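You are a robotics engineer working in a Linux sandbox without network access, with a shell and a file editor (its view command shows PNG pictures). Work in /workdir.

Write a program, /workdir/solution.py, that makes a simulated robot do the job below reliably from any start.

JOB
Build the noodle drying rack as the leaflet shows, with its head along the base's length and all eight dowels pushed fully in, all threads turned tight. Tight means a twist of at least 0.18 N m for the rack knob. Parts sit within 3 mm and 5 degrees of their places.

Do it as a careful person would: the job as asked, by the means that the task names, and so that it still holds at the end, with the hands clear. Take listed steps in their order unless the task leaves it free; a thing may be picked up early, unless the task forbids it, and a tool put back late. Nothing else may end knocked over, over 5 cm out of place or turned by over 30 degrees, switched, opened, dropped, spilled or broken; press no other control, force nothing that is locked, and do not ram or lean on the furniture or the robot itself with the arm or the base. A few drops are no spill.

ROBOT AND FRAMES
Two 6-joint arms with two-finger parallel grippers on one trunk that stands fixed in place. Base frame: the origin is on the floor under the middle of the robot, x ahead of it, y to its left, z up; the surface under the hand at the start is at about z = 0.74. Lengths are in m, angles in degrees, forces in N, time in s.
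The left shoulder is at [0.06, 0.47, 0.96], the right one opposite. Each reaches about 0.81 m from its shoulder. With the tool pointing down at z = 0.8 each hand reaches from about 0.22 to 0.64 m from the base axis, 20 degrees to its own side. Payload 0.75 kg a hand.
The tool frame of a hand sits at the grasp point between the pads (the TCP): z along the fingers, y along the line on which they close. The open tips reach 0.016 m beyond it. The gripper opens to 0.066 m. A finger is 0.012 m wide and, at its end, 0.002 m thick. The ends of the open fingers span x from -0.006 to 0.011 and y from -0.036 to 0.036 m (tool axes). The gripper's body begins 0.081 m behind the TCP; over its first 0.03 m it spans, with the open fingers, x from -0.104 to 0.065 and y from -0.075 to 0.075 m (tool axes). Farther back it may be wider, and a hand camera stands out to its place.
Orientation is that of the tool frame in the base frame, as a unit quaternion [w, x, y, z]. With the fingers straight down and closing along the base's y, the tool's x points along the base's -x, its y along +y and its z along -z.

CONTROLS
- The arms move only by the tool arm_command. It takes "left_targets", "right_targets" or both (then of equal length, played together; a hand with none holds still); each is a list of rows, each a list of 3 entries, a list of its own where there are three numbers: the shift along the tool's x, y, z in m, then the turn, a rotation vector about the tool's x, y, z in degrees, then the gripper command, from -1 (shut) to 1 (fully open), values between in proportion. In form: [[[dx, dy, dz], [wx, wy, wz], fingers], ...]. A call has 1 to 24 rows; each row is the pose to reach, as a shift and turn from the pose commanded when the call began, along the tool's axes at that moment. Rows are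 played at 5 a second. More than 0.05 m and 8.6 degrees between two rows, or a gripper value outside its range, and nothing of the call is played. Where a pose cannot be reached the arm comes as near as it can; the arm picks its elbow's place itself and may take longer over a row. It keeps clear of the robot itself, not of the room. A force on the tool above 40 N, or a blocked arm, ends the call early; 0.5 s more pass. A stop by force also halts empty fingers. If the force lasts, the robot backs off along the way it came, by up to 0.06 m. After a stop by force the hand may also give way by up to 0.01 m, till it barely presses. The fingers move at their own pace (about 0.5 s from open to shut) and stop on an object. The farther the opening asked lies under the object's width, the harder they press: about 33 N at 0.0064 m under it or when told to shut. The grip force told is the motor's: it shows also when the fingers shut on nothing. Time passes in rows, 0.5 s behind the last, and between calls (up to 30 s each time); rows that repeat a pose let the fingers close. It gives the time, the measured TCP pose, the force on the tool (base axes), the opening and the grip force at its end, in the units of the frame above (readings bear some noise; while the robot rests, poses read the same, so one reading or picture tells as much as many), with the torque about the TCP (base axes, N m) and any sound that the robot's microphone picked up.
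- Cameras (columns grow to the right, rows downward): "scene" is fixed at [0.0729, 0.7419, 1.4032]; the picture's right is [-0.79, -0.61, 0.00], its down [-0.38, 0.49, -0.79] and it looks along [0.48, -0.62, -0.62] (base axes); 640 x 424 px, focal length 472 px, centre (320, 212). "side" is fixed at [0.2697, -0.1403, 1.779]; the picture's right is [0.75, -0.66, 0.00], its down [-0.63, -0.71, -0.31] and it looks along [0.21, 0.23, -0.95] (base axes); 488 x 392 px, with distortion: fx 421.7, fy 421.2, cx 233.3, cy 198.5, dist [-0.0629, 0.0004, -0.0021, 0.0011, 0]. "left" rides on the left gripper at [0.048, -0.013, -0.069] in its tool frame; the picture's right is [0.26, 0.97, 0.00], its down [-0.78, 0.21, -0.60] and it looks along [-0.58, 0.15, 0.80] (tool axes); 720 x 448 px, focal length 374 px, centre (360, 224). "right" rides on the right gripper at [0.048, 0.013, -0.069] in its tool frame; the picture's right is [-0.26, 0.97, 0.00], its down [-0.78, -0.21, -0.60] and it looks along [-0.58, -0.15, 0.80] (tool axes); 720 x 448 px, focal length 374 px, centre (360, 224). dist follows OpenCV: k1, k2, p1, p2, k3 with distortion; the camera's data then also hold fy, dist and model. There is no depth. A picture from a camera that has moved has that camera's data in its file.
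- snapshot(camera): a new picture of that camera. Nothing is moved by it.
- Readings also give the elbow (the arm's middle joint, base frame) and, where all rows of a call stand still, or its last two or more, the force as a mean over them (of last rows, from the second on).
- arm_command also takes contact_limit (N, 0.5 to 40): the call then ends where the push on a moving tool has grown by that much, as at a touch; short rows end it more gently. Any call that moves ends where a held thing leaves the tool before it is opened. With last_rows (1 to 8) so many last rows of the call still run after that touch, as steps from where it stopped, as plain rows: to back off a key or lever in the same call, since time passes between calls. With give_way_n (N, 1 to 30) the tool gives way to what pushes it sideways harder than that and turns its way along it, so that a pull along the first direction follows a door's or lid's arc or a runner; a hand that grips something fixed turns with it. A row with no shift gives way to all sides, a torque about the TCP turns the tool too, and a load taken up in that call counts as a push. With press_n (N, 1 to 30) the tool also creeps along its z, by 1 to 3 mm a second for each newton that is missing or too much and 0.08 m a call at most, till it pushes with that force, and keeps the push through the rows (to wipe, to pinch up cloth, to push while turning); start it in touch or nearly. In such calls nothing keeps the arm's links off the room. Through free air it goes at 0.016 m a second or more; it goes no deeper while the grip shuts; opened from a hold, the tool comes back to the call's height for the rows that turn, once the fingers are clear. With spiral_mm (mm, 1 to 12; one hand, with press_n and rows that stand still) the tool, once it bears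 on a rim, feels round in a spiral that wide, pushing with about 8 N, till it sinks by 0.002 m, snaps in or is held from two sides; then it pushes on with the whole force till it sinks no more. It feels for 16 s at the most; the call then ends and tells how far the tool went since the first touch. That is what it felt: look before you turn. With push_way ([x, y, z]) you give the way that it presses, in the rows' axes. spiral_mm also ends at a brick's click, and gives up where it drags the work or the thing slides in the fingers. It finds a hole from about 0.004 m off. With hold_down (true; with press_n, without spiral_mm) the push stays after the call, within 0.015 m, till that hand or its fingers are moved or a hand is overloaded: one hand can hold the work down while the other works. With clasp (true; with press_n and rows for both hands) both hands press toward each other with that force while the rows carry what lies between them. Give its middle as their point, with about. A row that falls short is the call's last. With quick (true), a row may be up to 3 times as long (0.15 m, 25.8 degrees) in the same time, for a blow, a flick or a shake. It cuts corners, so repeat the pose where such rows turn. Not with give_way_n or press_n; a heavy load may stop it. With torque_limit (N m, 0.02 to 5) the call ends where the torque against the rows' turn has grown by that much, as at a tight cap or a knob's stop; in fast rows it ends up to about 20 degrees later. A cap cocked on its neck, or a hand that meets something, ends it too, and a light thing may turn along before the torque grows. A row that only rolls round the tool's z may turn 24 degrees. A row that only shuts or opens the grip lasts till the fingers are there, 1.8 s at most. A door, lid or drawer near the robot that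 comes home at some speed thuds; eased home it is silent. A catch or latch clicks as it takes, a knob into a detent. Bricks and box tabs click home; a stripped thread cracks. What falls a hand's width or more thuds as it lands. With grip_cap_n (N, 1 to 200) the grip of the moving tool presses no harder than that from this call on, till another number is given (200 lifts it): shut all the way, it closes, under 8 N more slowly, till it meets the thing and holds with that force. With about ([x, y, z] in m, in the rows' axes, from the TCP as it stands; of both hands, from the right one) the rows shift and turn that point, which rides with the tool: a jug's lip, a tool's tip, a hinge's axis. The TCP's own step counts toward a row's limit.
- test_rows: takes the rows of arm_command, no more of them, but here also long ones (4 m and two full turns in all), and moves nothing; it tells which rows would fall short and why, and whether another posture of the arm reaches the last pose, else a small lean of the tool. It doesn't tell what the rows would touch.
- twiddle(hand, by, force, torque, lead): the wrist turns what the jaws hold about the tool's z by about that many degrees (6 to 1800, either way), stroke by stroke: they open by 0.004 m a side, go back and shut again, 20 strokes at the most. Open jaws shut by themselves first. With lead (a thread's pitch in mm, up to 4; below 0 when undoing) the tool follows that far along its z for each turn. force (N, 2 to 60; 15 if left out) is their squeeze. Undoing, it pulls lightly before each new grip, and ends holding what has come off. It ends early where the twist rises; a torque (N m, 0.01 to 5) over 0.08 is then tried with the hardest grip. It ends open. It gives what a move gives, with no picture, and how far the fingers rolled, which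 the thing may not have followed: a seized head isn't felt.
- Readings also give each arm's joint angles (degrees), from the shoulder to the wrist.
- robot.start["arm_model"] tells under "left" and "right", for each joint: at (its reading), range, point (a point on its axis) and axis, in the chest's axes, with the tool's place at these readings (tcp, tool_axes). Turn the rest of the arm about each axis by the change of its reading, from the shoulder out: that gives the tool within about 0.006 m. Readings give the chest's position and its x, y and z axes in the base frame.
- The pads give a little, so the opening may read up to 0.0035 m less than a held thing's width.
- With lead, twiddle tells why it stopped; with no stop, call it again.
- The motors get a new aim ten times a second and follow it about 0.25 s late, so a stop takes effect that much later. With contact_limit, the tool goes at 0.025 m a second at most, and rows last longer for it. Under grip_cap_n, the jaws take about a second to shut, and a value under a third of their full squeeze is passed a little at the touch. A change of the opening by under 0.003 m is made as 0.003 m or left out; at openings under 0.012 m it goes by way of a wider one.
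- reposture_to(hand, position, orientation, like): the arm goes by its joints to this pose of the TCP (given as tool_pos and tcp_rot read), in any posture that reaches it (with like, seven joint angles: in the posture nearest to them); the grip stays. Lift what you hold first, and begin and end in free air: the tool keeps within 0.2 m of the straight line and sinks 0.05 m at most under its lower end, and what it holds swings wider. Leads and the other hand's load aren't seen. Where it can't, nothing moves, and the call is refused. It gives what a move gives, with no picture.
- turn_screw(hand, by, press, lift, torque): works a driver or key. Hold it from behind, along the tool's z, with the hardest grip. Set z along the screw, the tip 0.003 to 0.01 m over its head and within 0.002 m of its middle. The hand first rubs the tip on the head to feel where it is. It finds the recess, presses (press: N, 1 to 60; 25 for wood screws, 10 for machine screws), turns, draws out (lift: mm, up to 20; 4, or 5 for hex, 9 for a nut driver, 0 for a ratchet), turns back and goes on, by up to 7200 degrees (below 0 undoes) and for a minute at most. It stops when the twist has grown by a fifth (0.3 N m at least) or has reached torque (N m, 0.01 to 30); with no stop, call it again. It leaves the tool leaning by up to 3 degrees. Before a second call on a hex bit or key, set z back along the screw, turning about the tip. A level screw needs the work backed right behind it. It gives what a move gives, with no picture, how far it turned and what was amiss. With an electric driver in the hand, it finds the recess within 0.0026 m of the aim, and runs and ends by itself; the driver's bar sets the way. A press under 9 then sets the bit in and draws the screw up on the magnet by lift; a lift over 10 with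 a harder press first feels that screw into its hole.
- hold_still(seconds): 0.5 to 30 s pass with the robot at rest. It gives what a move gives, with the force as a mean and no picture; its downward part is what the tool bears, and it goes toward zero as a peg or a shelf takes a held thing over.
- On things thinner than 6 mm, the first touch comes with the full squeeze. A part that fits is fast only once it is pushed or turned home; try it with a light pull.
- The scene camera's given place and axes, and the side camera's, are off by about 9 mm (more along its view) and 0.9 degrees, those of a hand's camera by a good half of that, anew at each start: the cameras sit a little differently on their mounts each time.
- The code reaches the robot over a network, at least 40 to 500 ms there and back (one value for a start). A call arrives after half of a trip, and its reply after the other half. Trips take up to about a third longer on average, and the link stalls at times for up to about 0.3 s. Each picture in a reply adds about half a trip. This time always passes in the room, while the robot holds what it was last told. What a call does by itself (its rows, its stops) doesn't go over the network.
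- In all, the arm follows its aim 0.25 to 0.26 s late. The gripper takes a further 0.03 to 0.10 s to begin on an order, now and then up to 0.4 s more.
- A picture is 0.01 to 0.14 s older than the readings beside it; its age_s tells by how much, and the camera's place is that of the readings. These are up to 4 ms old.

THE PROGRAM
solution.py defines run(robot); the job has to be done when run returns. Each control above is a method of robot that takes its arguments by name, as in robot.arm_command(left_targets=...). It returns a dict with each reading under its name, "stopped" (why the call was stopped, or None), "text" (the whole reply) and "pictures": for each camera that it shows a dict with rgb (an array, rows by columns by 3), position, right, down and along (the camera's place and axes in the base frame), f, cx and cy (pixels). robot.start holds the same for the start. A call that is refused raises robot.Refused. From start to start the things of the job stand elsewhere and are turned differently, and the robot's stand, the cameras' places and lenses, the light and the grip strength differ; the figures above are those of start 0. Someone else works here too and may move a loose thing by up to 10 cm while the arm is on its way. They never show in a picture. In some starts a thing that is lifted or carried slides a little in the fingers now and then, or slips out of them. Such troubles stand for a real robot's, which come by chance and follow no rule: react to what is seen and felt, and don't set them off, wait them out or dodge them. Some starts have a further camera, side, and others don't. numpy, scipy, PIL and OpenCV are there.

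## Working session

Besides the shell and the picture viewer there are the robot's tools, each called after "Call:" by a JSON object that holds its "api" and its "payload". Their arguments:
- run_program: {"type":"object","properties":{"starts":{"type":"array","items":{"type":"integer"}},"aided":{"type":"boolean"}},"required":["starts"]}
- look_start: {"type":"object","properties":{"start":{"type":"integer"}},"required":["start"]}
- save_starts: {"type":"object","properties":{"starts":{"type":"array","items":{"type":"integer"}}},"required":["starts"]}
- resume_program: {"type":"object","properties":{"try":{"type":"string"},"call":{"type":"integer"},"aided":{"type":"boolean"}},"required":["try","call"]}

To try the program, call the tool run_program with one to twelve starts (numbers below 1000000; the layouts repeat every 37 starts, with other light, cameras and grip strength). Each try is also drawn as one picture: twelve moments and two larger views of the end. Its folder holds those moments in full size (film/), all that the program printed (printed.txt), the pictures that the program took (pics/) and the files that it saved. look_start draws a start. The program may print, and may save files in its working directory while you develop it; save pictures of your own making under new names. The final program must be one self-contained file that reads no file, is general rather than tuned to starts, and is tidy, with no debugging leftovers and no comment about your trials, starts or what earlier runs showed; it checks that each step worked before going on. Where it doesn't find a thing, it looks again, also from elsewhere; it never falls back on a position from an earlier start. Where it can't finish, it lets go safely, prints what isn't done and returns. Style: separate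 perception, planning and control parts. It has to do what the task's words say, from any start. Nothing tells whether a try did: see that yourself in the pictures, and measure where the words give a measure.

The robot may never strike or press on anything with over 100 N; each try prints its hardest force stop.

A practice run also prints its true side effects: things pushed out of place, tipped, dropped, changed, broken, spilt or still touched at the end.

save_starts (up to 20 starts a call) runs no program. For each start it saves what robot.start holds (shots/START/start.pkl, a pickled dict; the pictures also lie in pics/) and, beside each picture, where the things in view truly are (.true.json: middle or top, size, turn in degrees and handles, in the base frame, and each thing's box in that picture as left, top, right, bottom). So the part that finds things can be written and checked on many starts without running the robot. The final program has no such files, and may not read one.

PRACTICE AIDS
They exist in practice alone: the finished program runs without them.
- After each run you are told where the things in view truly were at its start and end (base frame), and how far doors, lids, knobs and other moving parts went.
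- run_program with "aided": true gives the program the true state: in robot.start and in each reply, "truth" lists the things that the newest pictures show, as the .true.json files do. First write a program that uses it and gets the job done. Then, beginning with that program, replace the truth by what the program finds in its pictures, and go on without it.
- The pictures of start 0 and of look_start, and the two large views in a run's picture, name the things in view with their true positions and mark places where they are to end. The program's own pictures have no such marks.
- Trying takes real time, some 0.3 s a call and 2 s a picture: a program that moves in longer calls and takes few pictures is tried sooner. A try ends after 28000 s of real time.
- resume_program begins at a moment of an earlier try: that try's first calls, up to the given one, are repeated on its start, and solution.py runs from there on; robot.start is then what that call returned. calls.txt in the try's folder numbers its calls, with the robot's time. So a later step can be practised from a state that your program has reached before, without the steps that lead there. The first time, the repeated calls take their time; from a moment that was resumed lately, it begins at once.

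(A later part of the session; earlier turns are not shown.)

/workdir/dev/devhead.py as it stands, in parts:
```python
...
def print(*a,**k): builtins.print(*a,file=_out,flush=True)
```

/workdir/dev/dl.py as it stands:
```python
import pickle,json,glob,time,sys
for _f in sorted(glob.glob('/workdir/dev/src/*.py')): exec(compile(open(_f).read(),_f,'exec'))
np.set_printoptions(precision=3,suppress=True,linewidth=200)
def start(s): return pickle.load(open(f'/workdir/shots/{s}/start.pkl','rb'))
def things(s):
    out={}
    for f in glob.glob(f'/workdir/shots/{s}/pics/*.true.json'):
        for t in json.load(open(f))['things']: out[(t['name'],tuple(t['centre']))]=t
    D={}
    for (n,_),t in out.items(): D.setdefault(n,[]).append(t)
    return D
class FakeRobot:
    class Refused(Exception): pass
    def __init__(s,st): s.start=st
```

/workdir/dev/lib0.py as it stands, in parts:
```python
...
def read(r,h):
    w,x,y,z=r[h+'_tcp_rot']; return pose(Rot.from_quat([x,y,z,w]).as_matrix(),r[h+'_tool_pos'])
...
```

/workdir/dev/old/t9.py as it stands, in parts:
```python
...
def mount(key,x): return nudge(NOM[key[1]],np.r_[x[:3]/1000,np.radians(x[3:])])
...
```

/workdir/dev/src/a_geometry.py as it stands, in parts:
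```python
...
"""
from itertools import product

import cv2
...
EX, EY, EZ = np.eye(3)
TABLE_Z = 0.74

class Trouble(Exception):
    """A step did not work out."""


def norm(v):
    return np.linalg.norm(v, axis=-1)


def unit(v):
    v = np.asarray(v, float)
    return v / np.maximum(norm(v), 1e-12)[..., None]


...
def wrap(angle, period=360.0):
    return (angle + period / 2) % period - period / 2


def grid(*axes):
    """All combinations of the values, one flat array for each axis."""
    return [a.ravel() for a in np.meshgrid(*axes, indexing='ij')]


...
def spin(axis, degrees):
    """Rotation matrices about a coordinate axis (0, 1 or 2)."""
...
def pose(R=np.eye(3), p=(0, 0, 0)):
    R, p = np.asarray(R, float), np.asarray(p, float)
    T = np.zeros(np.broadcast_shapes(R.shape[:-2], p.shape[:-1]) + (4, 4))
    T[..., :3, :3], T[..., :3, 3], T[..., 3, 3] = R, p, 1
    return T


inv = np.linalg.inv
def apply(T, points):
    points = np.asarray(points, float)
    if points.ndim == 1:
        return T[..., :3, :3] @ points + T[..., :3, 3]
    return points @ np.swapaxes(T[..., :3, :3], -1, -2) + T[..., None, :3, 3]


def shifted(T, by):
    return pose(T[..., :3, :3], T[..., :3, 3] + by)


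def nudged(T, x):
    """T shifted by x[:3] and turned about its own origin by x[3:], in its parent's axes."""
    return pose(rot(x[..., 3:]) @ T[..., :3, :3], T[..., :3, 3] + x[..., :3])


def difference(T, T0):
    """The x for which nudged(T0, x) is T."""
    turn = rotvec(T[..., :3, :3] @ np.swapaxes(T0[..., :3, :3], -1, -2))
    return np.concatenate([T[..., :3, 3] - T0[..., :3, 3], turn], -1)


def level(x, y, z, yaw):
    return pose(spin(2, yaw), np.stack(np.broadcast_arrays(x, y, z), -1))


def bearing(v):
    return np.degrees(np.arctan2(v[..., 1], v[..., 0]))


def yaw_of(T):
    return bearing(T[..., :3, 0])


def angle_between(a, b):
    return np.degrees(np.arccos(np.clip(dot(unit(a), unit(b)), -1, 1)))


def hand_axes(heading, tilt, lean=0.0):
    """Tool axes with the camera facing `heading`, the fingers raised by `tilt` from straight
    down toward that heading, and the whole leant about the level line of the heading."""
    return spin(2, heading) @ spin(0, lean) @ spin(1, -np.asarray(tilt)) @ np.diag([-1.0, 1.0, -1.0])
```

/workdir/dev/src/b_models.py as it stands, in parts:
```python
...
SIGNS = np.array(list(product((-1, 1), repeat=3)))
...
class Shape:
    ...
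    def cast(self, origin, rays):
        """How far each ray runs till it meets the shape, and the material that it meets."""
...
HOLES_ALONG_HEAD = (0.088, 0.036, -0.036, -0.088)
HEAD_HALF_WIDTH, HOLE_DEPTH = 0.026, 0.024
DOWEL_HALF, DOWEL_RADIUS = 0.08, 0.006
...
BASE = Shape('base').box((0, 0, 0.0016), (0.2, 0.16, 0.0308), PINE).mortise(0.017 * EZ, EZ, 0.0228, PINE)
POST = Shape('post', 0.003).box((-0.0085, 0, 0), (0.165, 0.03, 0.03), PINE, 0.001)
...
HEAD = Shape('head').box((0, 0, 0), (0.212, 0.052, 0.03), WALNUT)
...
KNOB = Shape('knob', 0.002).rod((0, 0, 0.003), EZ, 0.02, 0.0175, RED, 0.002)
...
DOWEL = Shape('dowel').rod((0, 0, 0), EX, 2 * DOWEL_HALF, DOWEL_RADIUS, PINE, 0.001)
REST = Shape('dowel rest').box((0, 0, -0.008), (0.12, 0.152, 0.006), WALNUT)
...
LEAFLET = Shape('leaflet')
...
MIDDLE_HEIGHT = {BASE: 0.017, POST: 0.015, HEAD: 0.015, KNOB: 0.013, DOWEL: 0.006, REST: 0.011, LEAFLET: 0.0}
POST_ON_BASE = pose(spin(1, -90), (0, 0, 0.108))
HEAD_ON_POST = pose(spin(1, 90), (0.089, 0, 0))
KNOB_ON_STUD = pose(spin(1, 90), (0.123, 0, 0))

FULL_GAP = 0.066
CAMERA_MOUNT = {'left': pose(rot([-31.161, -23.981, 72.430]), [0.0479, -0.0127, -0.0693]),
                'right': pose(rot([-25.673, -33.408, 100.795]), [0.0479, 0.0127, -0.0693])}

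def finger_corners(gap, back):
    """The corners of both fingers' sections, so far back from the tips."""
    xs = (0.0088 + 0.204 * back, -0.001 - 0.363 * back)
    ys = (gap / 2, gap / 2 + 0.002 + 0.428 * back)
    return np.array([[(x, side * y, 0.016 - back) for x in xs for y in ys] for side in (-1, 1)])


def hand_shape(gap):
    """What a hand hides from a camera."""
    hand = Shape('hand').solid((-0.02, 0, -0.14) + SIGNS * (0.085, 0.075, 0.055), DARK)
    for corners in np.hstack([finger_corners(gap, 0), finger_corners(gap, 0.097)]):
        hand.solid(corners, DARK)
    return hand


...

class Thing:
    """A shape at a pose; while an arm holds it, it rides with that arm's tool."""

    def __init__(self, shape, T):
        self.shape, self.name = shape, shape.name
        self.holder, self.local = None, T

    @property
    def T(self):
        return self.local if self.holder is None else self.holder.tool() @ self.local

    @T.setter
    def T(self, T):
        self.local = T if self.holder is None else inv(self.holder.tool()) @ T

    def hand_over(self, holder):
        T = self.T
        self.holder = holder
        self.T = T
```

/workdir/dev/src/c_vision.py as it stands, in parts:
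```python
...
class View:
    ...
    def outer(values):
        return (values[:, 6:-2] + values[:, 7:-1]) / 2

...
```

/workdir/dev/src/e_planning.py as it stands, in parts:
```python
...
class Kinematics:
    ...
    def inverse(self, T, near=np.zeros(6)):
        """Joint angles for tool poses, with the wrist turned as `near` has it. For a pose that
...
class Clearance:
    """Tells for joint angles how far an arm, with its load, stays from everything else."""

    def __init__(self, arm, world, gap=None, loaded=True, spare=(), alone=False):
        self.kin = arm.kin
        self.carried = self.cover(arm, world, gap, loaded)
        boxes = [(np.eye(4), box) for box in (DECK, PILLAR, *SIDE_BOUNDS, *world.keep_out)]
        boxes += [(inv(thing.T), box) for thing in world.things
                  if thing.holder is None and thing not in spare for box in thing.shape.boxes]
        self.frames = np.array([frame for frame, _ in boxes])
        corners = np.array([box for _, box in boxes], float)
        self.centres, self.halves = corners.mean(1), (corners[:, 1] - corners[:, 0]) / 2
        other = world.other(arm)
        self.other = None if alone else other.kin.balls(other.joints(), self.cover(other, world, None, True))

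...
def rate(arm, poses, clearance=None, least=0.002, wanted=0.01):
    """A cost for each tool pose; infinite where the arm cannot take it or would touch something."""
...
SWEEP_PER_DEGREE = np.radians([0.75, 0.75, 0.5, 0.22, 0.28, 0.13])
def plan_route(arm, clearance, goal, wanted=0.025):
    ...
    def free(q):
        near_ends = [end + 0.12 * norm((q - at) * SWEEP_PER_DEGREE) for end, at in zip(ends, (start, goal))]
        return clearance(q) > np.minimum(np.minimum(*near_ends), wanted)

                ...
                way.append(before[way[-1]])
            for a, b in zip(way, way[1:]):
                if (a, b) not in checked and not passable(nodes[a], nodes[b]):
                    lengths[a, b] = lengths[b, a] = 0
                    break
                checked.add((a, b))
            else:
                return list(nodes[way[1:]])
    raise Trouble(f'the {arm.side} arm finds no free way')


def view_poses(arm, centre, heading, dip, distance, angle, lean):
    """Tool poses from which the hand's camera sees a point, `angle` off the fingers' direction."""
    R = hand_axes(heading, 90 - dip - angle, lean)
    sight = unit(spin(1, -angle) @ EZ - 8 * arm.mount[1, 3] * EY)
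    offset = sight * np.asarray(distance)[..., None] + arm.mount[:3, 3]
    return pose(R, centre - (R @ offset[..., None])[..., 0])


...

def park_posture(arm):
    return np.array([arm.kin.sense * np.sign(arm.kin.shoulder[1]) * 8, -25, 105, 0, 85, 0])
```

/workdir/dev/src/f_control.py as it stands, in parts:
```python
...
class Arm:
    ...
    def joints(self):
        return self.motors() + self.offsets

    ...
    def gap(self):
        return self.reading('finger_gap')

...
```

```bash
cd /workdir/dev/src; python3 - <<'E'
import re
s=open('a_geometry.py').read()
s=s.replace('''from itertools import product
''','''from collections import namedtuple
from copy import copy
from itertools import product
''')
s=s.replace('''class Trouble(Exception):
    """A step did not work out."""
''','''class Trouble(Exception):
    """A step did not work out."""


class NoPlan(Trouble):
    """The arms cannot do what is asked with the things as they lie."""
''')
s=s.replace('''def nudged(T, x):''','''def backed(tool, by):
    """A tool pose drawn back along the fingers."""
    return shifted(tool, -by * tool[..., :3, 2])


def nudged(T, x):''')
s=s.replace('''def level(x, y, z, yaw):''','''def turns(axis, degrees):
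    return pose(spin(axis, np.array(degrees, float)))


def nearest_turn(T, alike, reference):
    """Of the poses that look the same as T, the one that is turned most nearly like the reference."""
    return (T @ alike)[norm(difference(T @ alike, reference)[:, 3:]).argmin()]


def level(x, y, z, yaw):''')
open('a_geometry.py','w').write(s)

s=open('b_models.py').read()
s=s.replace('''HEAD_ON_POST = pose(spin(1, 90), (0.089, 0, 0))
KNOB_ON_STUD = pose(spin(1, 90), (0.123, 0, 0))
''','''HEAD_ON_POST = pose(spin(1, 90), (0.089, 0, 0))
KNOB_ON_HEAD = pose(p=(0, 0, 0.033))
THREAD_TRAVEL = 0.005
QUARTER_ROLLS, HALF_TURNS = turns(0, (0, 90, 180, 270)), turns(2, (0, 180))
ALL_TURNS, SMALL_ROLLS = turns(2, np.arange(0, 360, 20)), turns(0, (0, -9, 9, -18, 18, -27, 27))
''')
s=s.replace('''class Thing:''','''def holds(pad, alongs, headings, tilts):
    """Tool poses in a part's frame that put the pads' point `pad` on the part's x axis."""
    along, heading, tilt = grid(alongs, headings, tilts)
    R = hand_axes(heading, tilt)
    return pose(R, np.outer(along, EX) - R @ pad)


# How a part may be gripped: its width between the pads, the opening for the approach, the holds,
# the cost of each hold and the turns that leave the part the same.
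Grip = namedtuple('Grip', 'width opening holds costs alike')
GRIPS = {
    POST: Grip(0.03, 0.046, holds((0.003, 0, 0.005), (0.005, 0.025), (0, 180), (0, -15, 15)),
               sum(grid((0, 0.2), (0, 1), (0, 0.1, 0.3))), QUARTER_ROLLS),
    HEAD: Grip(0.052, FULL_GAP, holds((0.003, 0, 0.006), [0], [0], (20, 10, 30, 0, 40, -15)),
               np.array([0, 0.1, 0.1, 0.2, 0.6, 0.5]), HALF_TURNS),
    KNOB: Grip(0.035, 0.052, holds((0.003, 0, 0.009), [0], [0], (0, 15, 30, 40)),
               np.array([0, 0.05, 0.2, 0.6]), ALL_TURNS),
    DOWEL: Grip(0.012, 0.028, holds((0.003, 0, 0.005), [0.012], [0], (32, 24, 15)),
                np.array([0, 0.3, 0.8]), (HALF_TURNS[:, None] @ SMALL_ROLLS).reshape(-1, 4, 4))}


class Thing:''')
s+='''
class Seat:
    """Where a part belongs on its parent. In the parent's frame: the part's pose, and the way it
    goes in. `depth` is how far it goes in; `alike` are the turns that fit just as well."""

    def __init__(self, name, shape, parent, local, way, depth, alike, stand_off):
        self.name, self.shape, self.parent, self.local, self.local_way = name, shape, parent, local, way
        self.depth, self.alike, self.hover = depth, alike, depth + stand_off
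        self.part = None

    @property
    def way(self):
        return self.parent.T[:3, :3] @ self.local_way

    def place(self, short=0.0):
        """The part's pose when it is so far short of home."""
        return self.parent.T @ shifted(self.local, -short * self.local_way)

    def offset(self, T):
        """How far a pose is short of home, and how far off the way in."""
        d = self.place()[:3, 3] - T[:3, 3]
        return d @ self.way, norm(d - (d @ self.way) * self.way)


def post_seat(base):
    return Seat('the post into the base', POST, base, POST_ON_BASE, -EZ, 0.026, QUARTER_ROLLS, 0.02)


def head_seat(post):
    return Seat('the head onto the post', HEAD, post, HEAD_ON_POST, -EX, 0.029, HALF_TURNS, 0.03)


def knob_seat(head):
    return Seat('the knob onto the stud', KNOB, head, KNOB_ON_HEAD, -EZ, 0.007, ALL_TURNS, 0.015)


def dowel_seat(head, face, along):
    middle = (along, face * (HEAD_HALF_WIDTH - HOLE_DEPTH + DOWEL_HALF), 0)
    return Seat(f'a dowel into the {"left" if face > 0 else "right"} side', DOWEL, head,
                pose(spin(2, -90 * face), middle), -face * EY, HOLE_DEPTH, SMALL_ROLLS, 0.022)


class World:
    """The arms, the things as last seen, and boxes of space that has not been seen to be free."""
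    LOW_THINGS, LEAFLET_ZONE = ((0.2, -1, 0), (1, 1, 0.8)), ((0.6, -0.4, 0), (1, 0.4, 1.02))

    def __init__(self, arms):
        self.arms, self.things, self.fitted = arms, [], []
        self.keep_out = [self.LOW_THINGS, self.LEAFLET_ZONE]

    def other(self, arm):
        return self.arms[1 - self.arms.index(arm)]

    def all(self, *shapes):
        return [thing for thing in self.things if thing.shape in shapes]

    def one(self, shape):
        return self.all(shape)[0]

    def loose(self, *shapes):
        return [thing for thing in self.all(*shapes) if thing not in self.fitted]

    def held(self, arm):
        return next((thing for thing in self.things if thing.holder is arm), None)

    def imagined(self, without=(), extra=()):
        world = copy(self)
        world.things = [thing for thing in self.things if thing not in without] + list(extra)
        return world

    def scenery(self, without=()):
        return [(thing.shape, thing.T) for thing in self.things if thing not in without]

    def move(self, thing, T):
        """Gives a thing a new pose; the rack's parts go together."""
        change = T @ inv(thing.T)
        for part in self.fitted if thing in self.fitted else [thing]:
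            part.T = change @ part.T

'''
open('b_models.py','w').write(s)

s=open('e_planning.py').read()
s=s.replace("loaded=True, spare=(), alone=False):","loaded=True, alone=False):")
s=s.replace('''        boxes += [(inv(thing.T), box) for thing in world.things
                  if thing.holder is None and thing not in spare for box in thing.shape.boxes]''','''        boxes += [(inv(thing.T), box) for thing in world.things if thing.holder is None for box in thing.shape.boxes]''')
s=s.replace("raise Trouble(f'the {arm.side} arm finds no free way')","raise NoPlan(f'the {arm.side} arm finds no free way')")
s=s[:s.index('def view_poses')]+'''def park_posture(arm):
    return np.array([arm.kin.sense * np.sign(arm.kin.shoulder[1]) * 8, -25, 105, 0, 85, 0])


def view_poses(arm, centre, heading, dip, distance, angle, lean):
    """Tool poses from which the hand's camera sees a point, `angle` off the fingers' direction."""
    R = hand_axes(heading, 90 - dip - angle, lean)
    sight = unit(spin(1, -angle) @ EZ - 8 * arm.mount[1, 3] * EY)
    offset = sight * np.asarray(distance)[..., None] + arm.mount[:3, 3]
    return pose(R, centre - (R @ offset[..., None])[..., 0])


def plan_overviews(arm, world, centre, count, taken=()):
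    """Postures that look at a point of the table and differ, as much as they can, from one
    another and from those already taken."""
    poses = view_poses(arm, centre, *grid(np.arange(-100, 101, 20), (40, 55, 70, 85), (0.3, 0.35, 0.4),
                                          (24, 30), (-25, 0, 25)))
    q = arm.kin.inverse(poses[rate(arm, poses, Clearance(arm, world, FULL_GAP), 0.03, 0.04) < 1.5])
    if not len(q):
        return []

    def apart(others):
        return norm((q - np.array(others)[:, None]) / (0.5, 0.7, 1, 1, 1, 2))

    chosen = [] if len(taken) else [q[apart(q).mean(0).argmin()]]
    while len(chosen) < count:
        chosen.append(q[apart([*taken, *chosen]).min(0).argmax()])
    order = [arm.joints()]
    while chosen:
        order.append(chosen.pop(norm((np.array(chosen) - order[-1]) * SWEEP_PER_DEGREE).argmin()))
    return order[1:]


def plan_close_view(arm, world, points, across, distance):
    """A posture from which the hand's camera sees the points, looking as squarely as it can
    across the given directions. Also gives its line of sight."""
    centre = np.mean(points, 0)
    poses = view_poses(arm, centre, *grid(np.arange(-135, 136, 15), (15, 25, 35, 50, 65, 80),
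                                          distance * np.array([1, 1.2, 1.5]), (20, 28), (-20, 0, 20)))
    cameras = poses @ arm.mount
    sights = centre - cameras[:, :3, 3]
    cost = rate(arm, poses) + 3 * ((unit(sights) @ np.transpose(across)) ** 2).sum(1) + 2 * norm(sights) / distance
    cost += norm((arm.kin.inverse(poses) - arm.joints()) * SWEEP_PER_DEGREE)
    clearance, other = Clearance(arm, world, FULL_GAP), world.other(arm)
    scene, fingers = world.scenery() + [(hand_shape(other.gap()), other.tool())], hand_shape(FULL_GAP)
    for i in np.argsort(cost)[:np.isfinite(cost).sum()]:
        eye, local = cameras[i, :3, 3], apply(inv(cameras[i]), points)
        reached = cast(scene + [(fingers, poses[i])], eye, unit(points - eye))[0]
        if ((np.abs(local[:, :2]) < local[:, 2:] * (0.85, 0.52)).all() and (reached > norm(points - eye) - 0.003).all()
                and clearance(arm.kin.inverse(poses[i]))[0] > 0.015):
            return arm.kin.inverse(poses[i]), unit(sights[i])
    raise NoPlan(f'the {arm.side} hand finds no place to look from')


STAND_OFF, LIFT = 0.08, 0.06 * EZ
Grasp = namedtuple('Grasp', 'cost arm thing turn hold')


def hold_costs(arm, shape, poses, away, world=None):
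    """The cost of each hold (last axis) on a part at each of the poses: for coming with open
    fingers, for holding it there and for taking it `away`. Without a world, only reach counts."""
    grip = GRIPS[shape]
    tools = poses[..., None, :, :] @ grip.holds
    near, far = world and Clearance(arm, world, grip.opening, False, True), world and Clearance(
        arm, world, FULL_GAP, False, True)
    return (rate(arm, tools, near, 0.001, 0.006) + 0.3 * rate(arm, backed(tools, STAND_OFF), far, 0.008, 0.02)
            + 0.5 * rate(arm, shifted(tools, away)))


def pick_costs(arm, thing, world):
    """The cost of each of a thing's turns (rows) with each hold (columns)."""
    grip = GRIPS[thing.shape]
    rolled = angle_between(grip.alike[:, :3, 2], EZ) / 40 if thing.shape is DOWEL else np.zeros(len(grip.alike))
    return hold_costs(arm, thing.shape, thing.T @ grip.alike, LIFT, world) + grip.costs + rolled[:, None] ** 2


def plan_grasp(world, things, seat):
    """The best thing, arm and hold for bringing one of the things to a seat."""
    grasps = []
    for arm in world.arms:
        grip = GRIPS[seat.shape]
        placing = hold_costs(arm, seat.shape, seat.place() @ seat.alike, -seat.hover * seat.way, world).min(0)
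        for thing in things if np.isfinite(placing).any() else ():
            cost = pick_costs(arm, thing, world) + placing
            i, j = np.unravel_index(cost.argmin(), cost.shape)
            grasps.append(Grasp(cost[i, j], arm, thing, grip.alike[i], grip.holds[j]))
    best = min(grasps, key=lambda grasp: grasp.cost, default=None)
    if best is None or best.cost == np.inf:
        raise NoPlan(f'no arm can both take the {seat.shape.name} and fit it')
    return best


def plan_turn(world, thing, seat):
    """The turn in its seat that suits the arm best for a thing as it is held."""
    arm, tools = thing.holder, seat.place() @ seat.alike @ inv(thing.local)
    clearance = Clearance(arm, world, GRIPS[thing.shape].opening, False, True)
    cost = rate(arm, np.array([tools, backed(tools, 0.05), shifted(tools, -seat.hover * seat.way)]),
                clearance, 0.0, 0.006).sum(0)
    if thing.shape is DOWEL:
        cost += (np.abs(tools[:, 2, 1]) / 0.3) ** 2
    if cost.min() == np.inf:
        raise NoPlan(f'the {thing.name} cannot be fitted as it is held')
    return seat.alike[cost.argmin()]


def gaps(shape, poses, things):
    """How far a shape at each pose (rows) stays from each thing (columns)."""
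    low, high = np.min(shape.boxes, (0, 1)), np.max(shape.boxes, (0, 1))
    out = np.full((len(poses), len(things)), np.inf)
    for j, thing in enumerate(things):
        balls = thing.shape.balls()
        centres = apply(thing.T, balls[:, :3])
        low_lying = centres[:, 2] < TABLE_Z + 0.06
        if low_lying.any():
            local = apply(inv(poses), centres[low_lying])[..., :2]
            beyond = np.maximum(np.maximum(low[:2] - local, local - high[:2]), 0)
            out[:, j] = (norm(beyond) - balls[low_lying, 3]).min(1)
    return out


TABLE_FRONT = 0.265


def overhangs(shape, poses):
    return apply(poses, np.vstack([np.where(SIGNS > 0, high, low) for low, high in shape.boxes]))[
        ..., 0].min(-1) < TABLE_FRONT


def plan_spot(world, thing, seats, reserved=()):
    """A grasp on a thing and a free spot for it on the table, from which it can be taken to one
    of the seats. `reserved` are things that stand for space to be kept free. A thing that is held
    keeps its hold."""
    shape, grip = thing.shape, GRIPS[thing.shape]
    x, y, yaw = grid(np.arange(0.3, 0.62, 0.025), np.arange(-0.48, 0.49, 0.03),
                     {KNOB: [0], POST: np.arange(0, 360, 30)}.get(shape, np.arange(0, 180, 30)))
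    spots = level(x, y, TABLE_Z + MIDDLE_HEIGHT[shape], yaw)
    around = world.imagined([thing])
    room = gaps(shape, spots, around.things + list(reserved)).min(1)
    usable = (room > 0.02) & ~overhangs(shape, spots)
    spots, room = spots[usable], room[usable]
    upright = grip.alike[grip.alike[:, 2, 2] > 0.999]
    reach = {arm: hold_costs(arm, shape, spots[:, None] @ upright, LIFT) for arm in world.arms}
    onward = np.min([(reach[arm].min(1) + grip.costs + hold_costs(
        arm, shape, seat.place() @ seat.alike, -seat.hover * seat.way).min(0)).min(1)
        for arm, seat in product(world.arms, seats)], 0)
    onward += np.maximum(0.06 - room, 0) / 0.02 + norm(spots[:, :2, 3] - thing.T[:2, 3])
    options = []
    for arm in [thing.holder] if thing.holder else world.arms:
        if thing.holder:
            picking, choices = np.zeros((1, 1)), inv(thing.local)[None]
            placing = rate(arm, spots[:, None, None] @ upright[:, None] @ choices)
        else:
            picking, choices, placing = pick_costs(arm, thing, world), grip.holds, reach[arm]
        cost = onward[:, None, None] + placing + picking.min(0)
        for i, k, j in zip(*np.unravel_index(np.argsort(cost, None)[:200], cost.shape)):
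            options.append((Grasp(cost[i, k, j], arm, thing, grip.alike[picking[:, j].argmin()], choices[j]),
                            spots[i] @ upright[k]))
    clearances = {arm: Clearance(arm, around, grip.opening, False, True) for arm in world.arms}
    for grasp, spot in sorted(options, key=lambda option: option[0].cost):
        tool = spot @ grasp.hold
        if np.isfinite(grasp.cost + rate(grasp.arm, np.array([tool, backed(tool, STAND_OFF)]),
                                         clearances[grasp.arm], 0.001).sum()):
            return grasp, spot
    raise NoPlan(f'there is no free spot for the {thing.name}')


def over_knob(arm, head):
    """The tool straight down round the knob, its tips just clear of the head, its roll at zero."""
    tips = apply(head, 0.021 * EZ)
    return pose(hand_axes(bearing(tips - arm.kin.shoulder), 0.0), tips + 0.016 * EZ)


def twisting_cost(arm, head):
    tool = over_knob(arm, head)
    return rate(arm, tool) + 0.3 * rate(arm, backed(tool, 0.045))


BACKING_OPENING = 0.026
BACKING_TILTS, BACKING_LEANS = grid((30, 22), (0, -10, 10))


def backing_poses(seat):
    """Tool poses that set the fingertips on the head on either side of the hole opposite a seat."""
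    R = hand_axes(0, BACKING_TILTS, BACKING_LEANS)
    opposite = seat.place() @ pose(spin(2, 180), (DOWEL_HALF - HOLE_DEPTH + 2 * HEAD_HALF_WIDTH, 0, 0))
    return opposite[..., None, :, :] @ pose(R, -R @ (-0.001, 0, 0.016))


def plan_backing(world, arm, seat):
    """Which of the backing poses suits the arm best."""
    poses = shifted(backing_poses(seat), 0.004 * seat.way)
    clearance = Clearance(arm, world, BACKING_OPENING)
    cost = rate(arm, np.array([poses, backed(poses, 0.04)]), clearance, -0.002, 0.003).sum(0)
    cost += np.abs(BACKING_LEANS) / 30 + (30 - BACKING_TILTS) / 20
    if cost.min() == np.inf:
        raise NoPlan(f'the {arm.side} hand cannot hold the head against the push')
    return cost.argmin()


def station_costs(world, stations):
    """How hard it is for the arms to build the rest of the rack with the base at each pose."""
    head = Thing(HEAD, stations @ POST_ON_BASE @ HEAD_ON_POST)
    cost = 1.5 * np.min([twisting_cost(arm, head.T) for arm in world.arms], 0)
    for part in world.loose(HEAD):
        cost += np.min([(hold_costs(arm, HEAD, head.T[:, None] @ HALF_TURNS, 0.06 * EZ).min(1)
                         + np.minimum(pick_costs(arm, part, world).min(0), 3)).min(1) for arm in world.arms], 0)
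    for (face, arm), along in product(zip((1, -1), world.arms), HOLES_ALONG_HEAD[::3]):
        seat = dowel_seat(head, face, along)
        tools = np.array([seat.place(), seat.place(seat.hover + 0.03)]) @ GRIPS[DOWEL].holds[0]
        cost += 0.3 * rate(arm, tools).sum(0) + 0.5 * rate(world.other(arm), backing_poses(seat)).min(1)
    return np.where(overhangs(BASE, stations), np.inf, cost)


def finished_rack(base):
    head = Thing(HEAD, base @ POST_ON_BASE @ HEAD_ON_POST)
    return [Thing(BASE, base), Thing(POST, base @ POST_ON_BASE), head] + [
        Thing(DOWEL, dowel_seat(head, face, along).place()) for face, along in product((1, -1), HOLES_ALONG_HEAD)]


def slides(start, goal):
    """Ways for the base over the table: it turns all along, late or early."""
    s = np.linspace(0, 1, 17)
    shift, turn = goal[:3, 3] - start[:3, 3], wrap(yaw_of(goal) - yaw_of(start), 180)
    for whole in [turn] + [turn - 180 * np.sign(turn)] * bool(abs(turn) > 60):
        for moved, turned in ((s, s), (1 - (1 - s) ** 2, s ** 2), (1 - (1 - s) ** 4, s ** 4), (s ** 2, 1 - (1 - s) ** 2)):
            yield level(*(start[:3, 3] + np.outer(moved, shift)).T, yaw_of(start) + whole * turned)


def plan_slide(world, way):
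    """The grasp on the standing post that takes the base farthest along a way, and that part of it."""
    grip, post = GRIPS[POST], world.one(POST)
    posts, best = way @ POST_ON_BASE, (np.inf, None, 0)
    for arm in world.arms:
        tools = posts[:, None, None] @ grip.alike[:, None] @ grip.holds
        around = Clearance(arm, world.imagined(world.fitted), grip.opening, False, True)
        along = rate(arm, tools, around, 0.008, 0.02)
        bends = arm.kin.inverse(tools)
        along[1:][np.abs(np.diff(bends, axis=0)).max(-1) > 40] = np.inf
        cost = (pick_costs(arm, post, world) + np.maximum.accumulate(along) + 0.3 * rate(arm, backed(tools, 0.06))
                + 12 * np.linspace(1, 0, len(way))[:, None, None])
        cost[:-1] += 1
        k, i, j = np.unravel_index(cost.argmin(), cost.shape)
        if cost[k, i, j] < best[0] and k > 0:
            best = cost[k, i, j], Grasp(cost[k, i, j], arm, post, grip.alike[i], grip.holds[j]), k
    return best[1], way[:best[2] + 1]


def plan_station(world):
    """A way for the base to a pose where the arms can finish the rack, and the parts that lie in
    that way. The way is None if the base may stay."""
    base = world.one(BASE)
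    x, y, yaw = grid(np.arange(0.35, 0.47, 0.01), np.arange(-0.14, 0.141, 0.014), np.arange(-45, 46, 9))
    here = level(*base.T[:3, 3], yaw_of(base.T))
    stations = np.concatenate([here[None], level(x, y, here[2, 3], yaw)])
    movable, fixed = world.loose(HEAD, KNOB), world.loose(DOWEL, REST, LEAFLET)
    allowed = np.minimum(gaps(BASE, here[None], fixed)[0] - 0.004, 0.012)

    def crowding(poses):
        room = gaps(BASE, poses, fixed)
        return np.where((room < allowed).any(1), np.inf, np.maximum(0.03 - room.min(1), 0) / 0.02)

    def hindering(poses):
        return gaps(BASE, poses, movable) < 0.022

    costs = station_costs(world, stations) + crowding(stations)
    costs[1:] += 1.5 + np.abs(wrap(yaw - yaw_of(here), 180)) / 90
    bound = costs + np.r_[0, 0.6 * hindering(stations[1:]).sum(1)]
    best = np.inf, None, []
    for i in np.argsort(bound)[:40]:
        if bound[i] >= best[0] - 0.2:
            break
        built = world.imagined(world.fitted + movable, finished_rack(stations[i]))
        cost = costs[i] + sum(0.3 * min(15, *(pick_costs(arm, dowel, built).min() for arm in world.arms))
                              for dowel in sorted(world.loose(DOWEL), key=lambda d: norm(d.T[:3, 3] - stations[i, :3, 3]))[:2])
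        if i == 0:
            best = min(best, (cost, None, []), key=lambda option: option[0])
            continue
        for way in sorted(slides(here, stations[i]), key=lambda way: crowding(way).max())[:2]:
            in_the_way = [part for part, hit in zip(movable, hindering(way).any(0)) if hit]
            total = cost + 0.5 * crowding(way).max() + 0.6 * len(in_the_way)
            grasp = total < best[0] and plan_slide(world.imagined(in_the_way), way)[0]
            if grasp and total + 0.2 * grasp.cost < best[0]:
                best = total + 0.2 * grasp.cost, way, in_the_way
    if best[0] == np.inf:
        raise NoPlan('there is no place for the base where the arms can finish the rack')
    return best[1:]

'''
open('e_planning.py','w').write(s)
E
cd ..; python3 - <<'E'
from dl import *
# which fingertip corner leads with tilt 30?
R=hand_axes(0,30); print(R); print((R@finger_corners(.026,0)[1].T).T,(R@finger_corners(.026,0.02)[1].T).T)
E
```

```text
[[-0.866  0.     0.5  ]
 [ 0.     1.     0.   ]
 [-0.5    0.    -0.866]]
[[ 0.     0.013 -0.018]
 [ 0.     0.015 -0.018]
 [ 0.009  0.013 -0.013]
 [ 0.009  0.015 -0.013]] [[-0.013  0.013 -0.003]
 [-0.013  0.024 -0.003]
 [ 0.005  0.013  0.008]
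 [ 0.005  0.024  0.008]]
```

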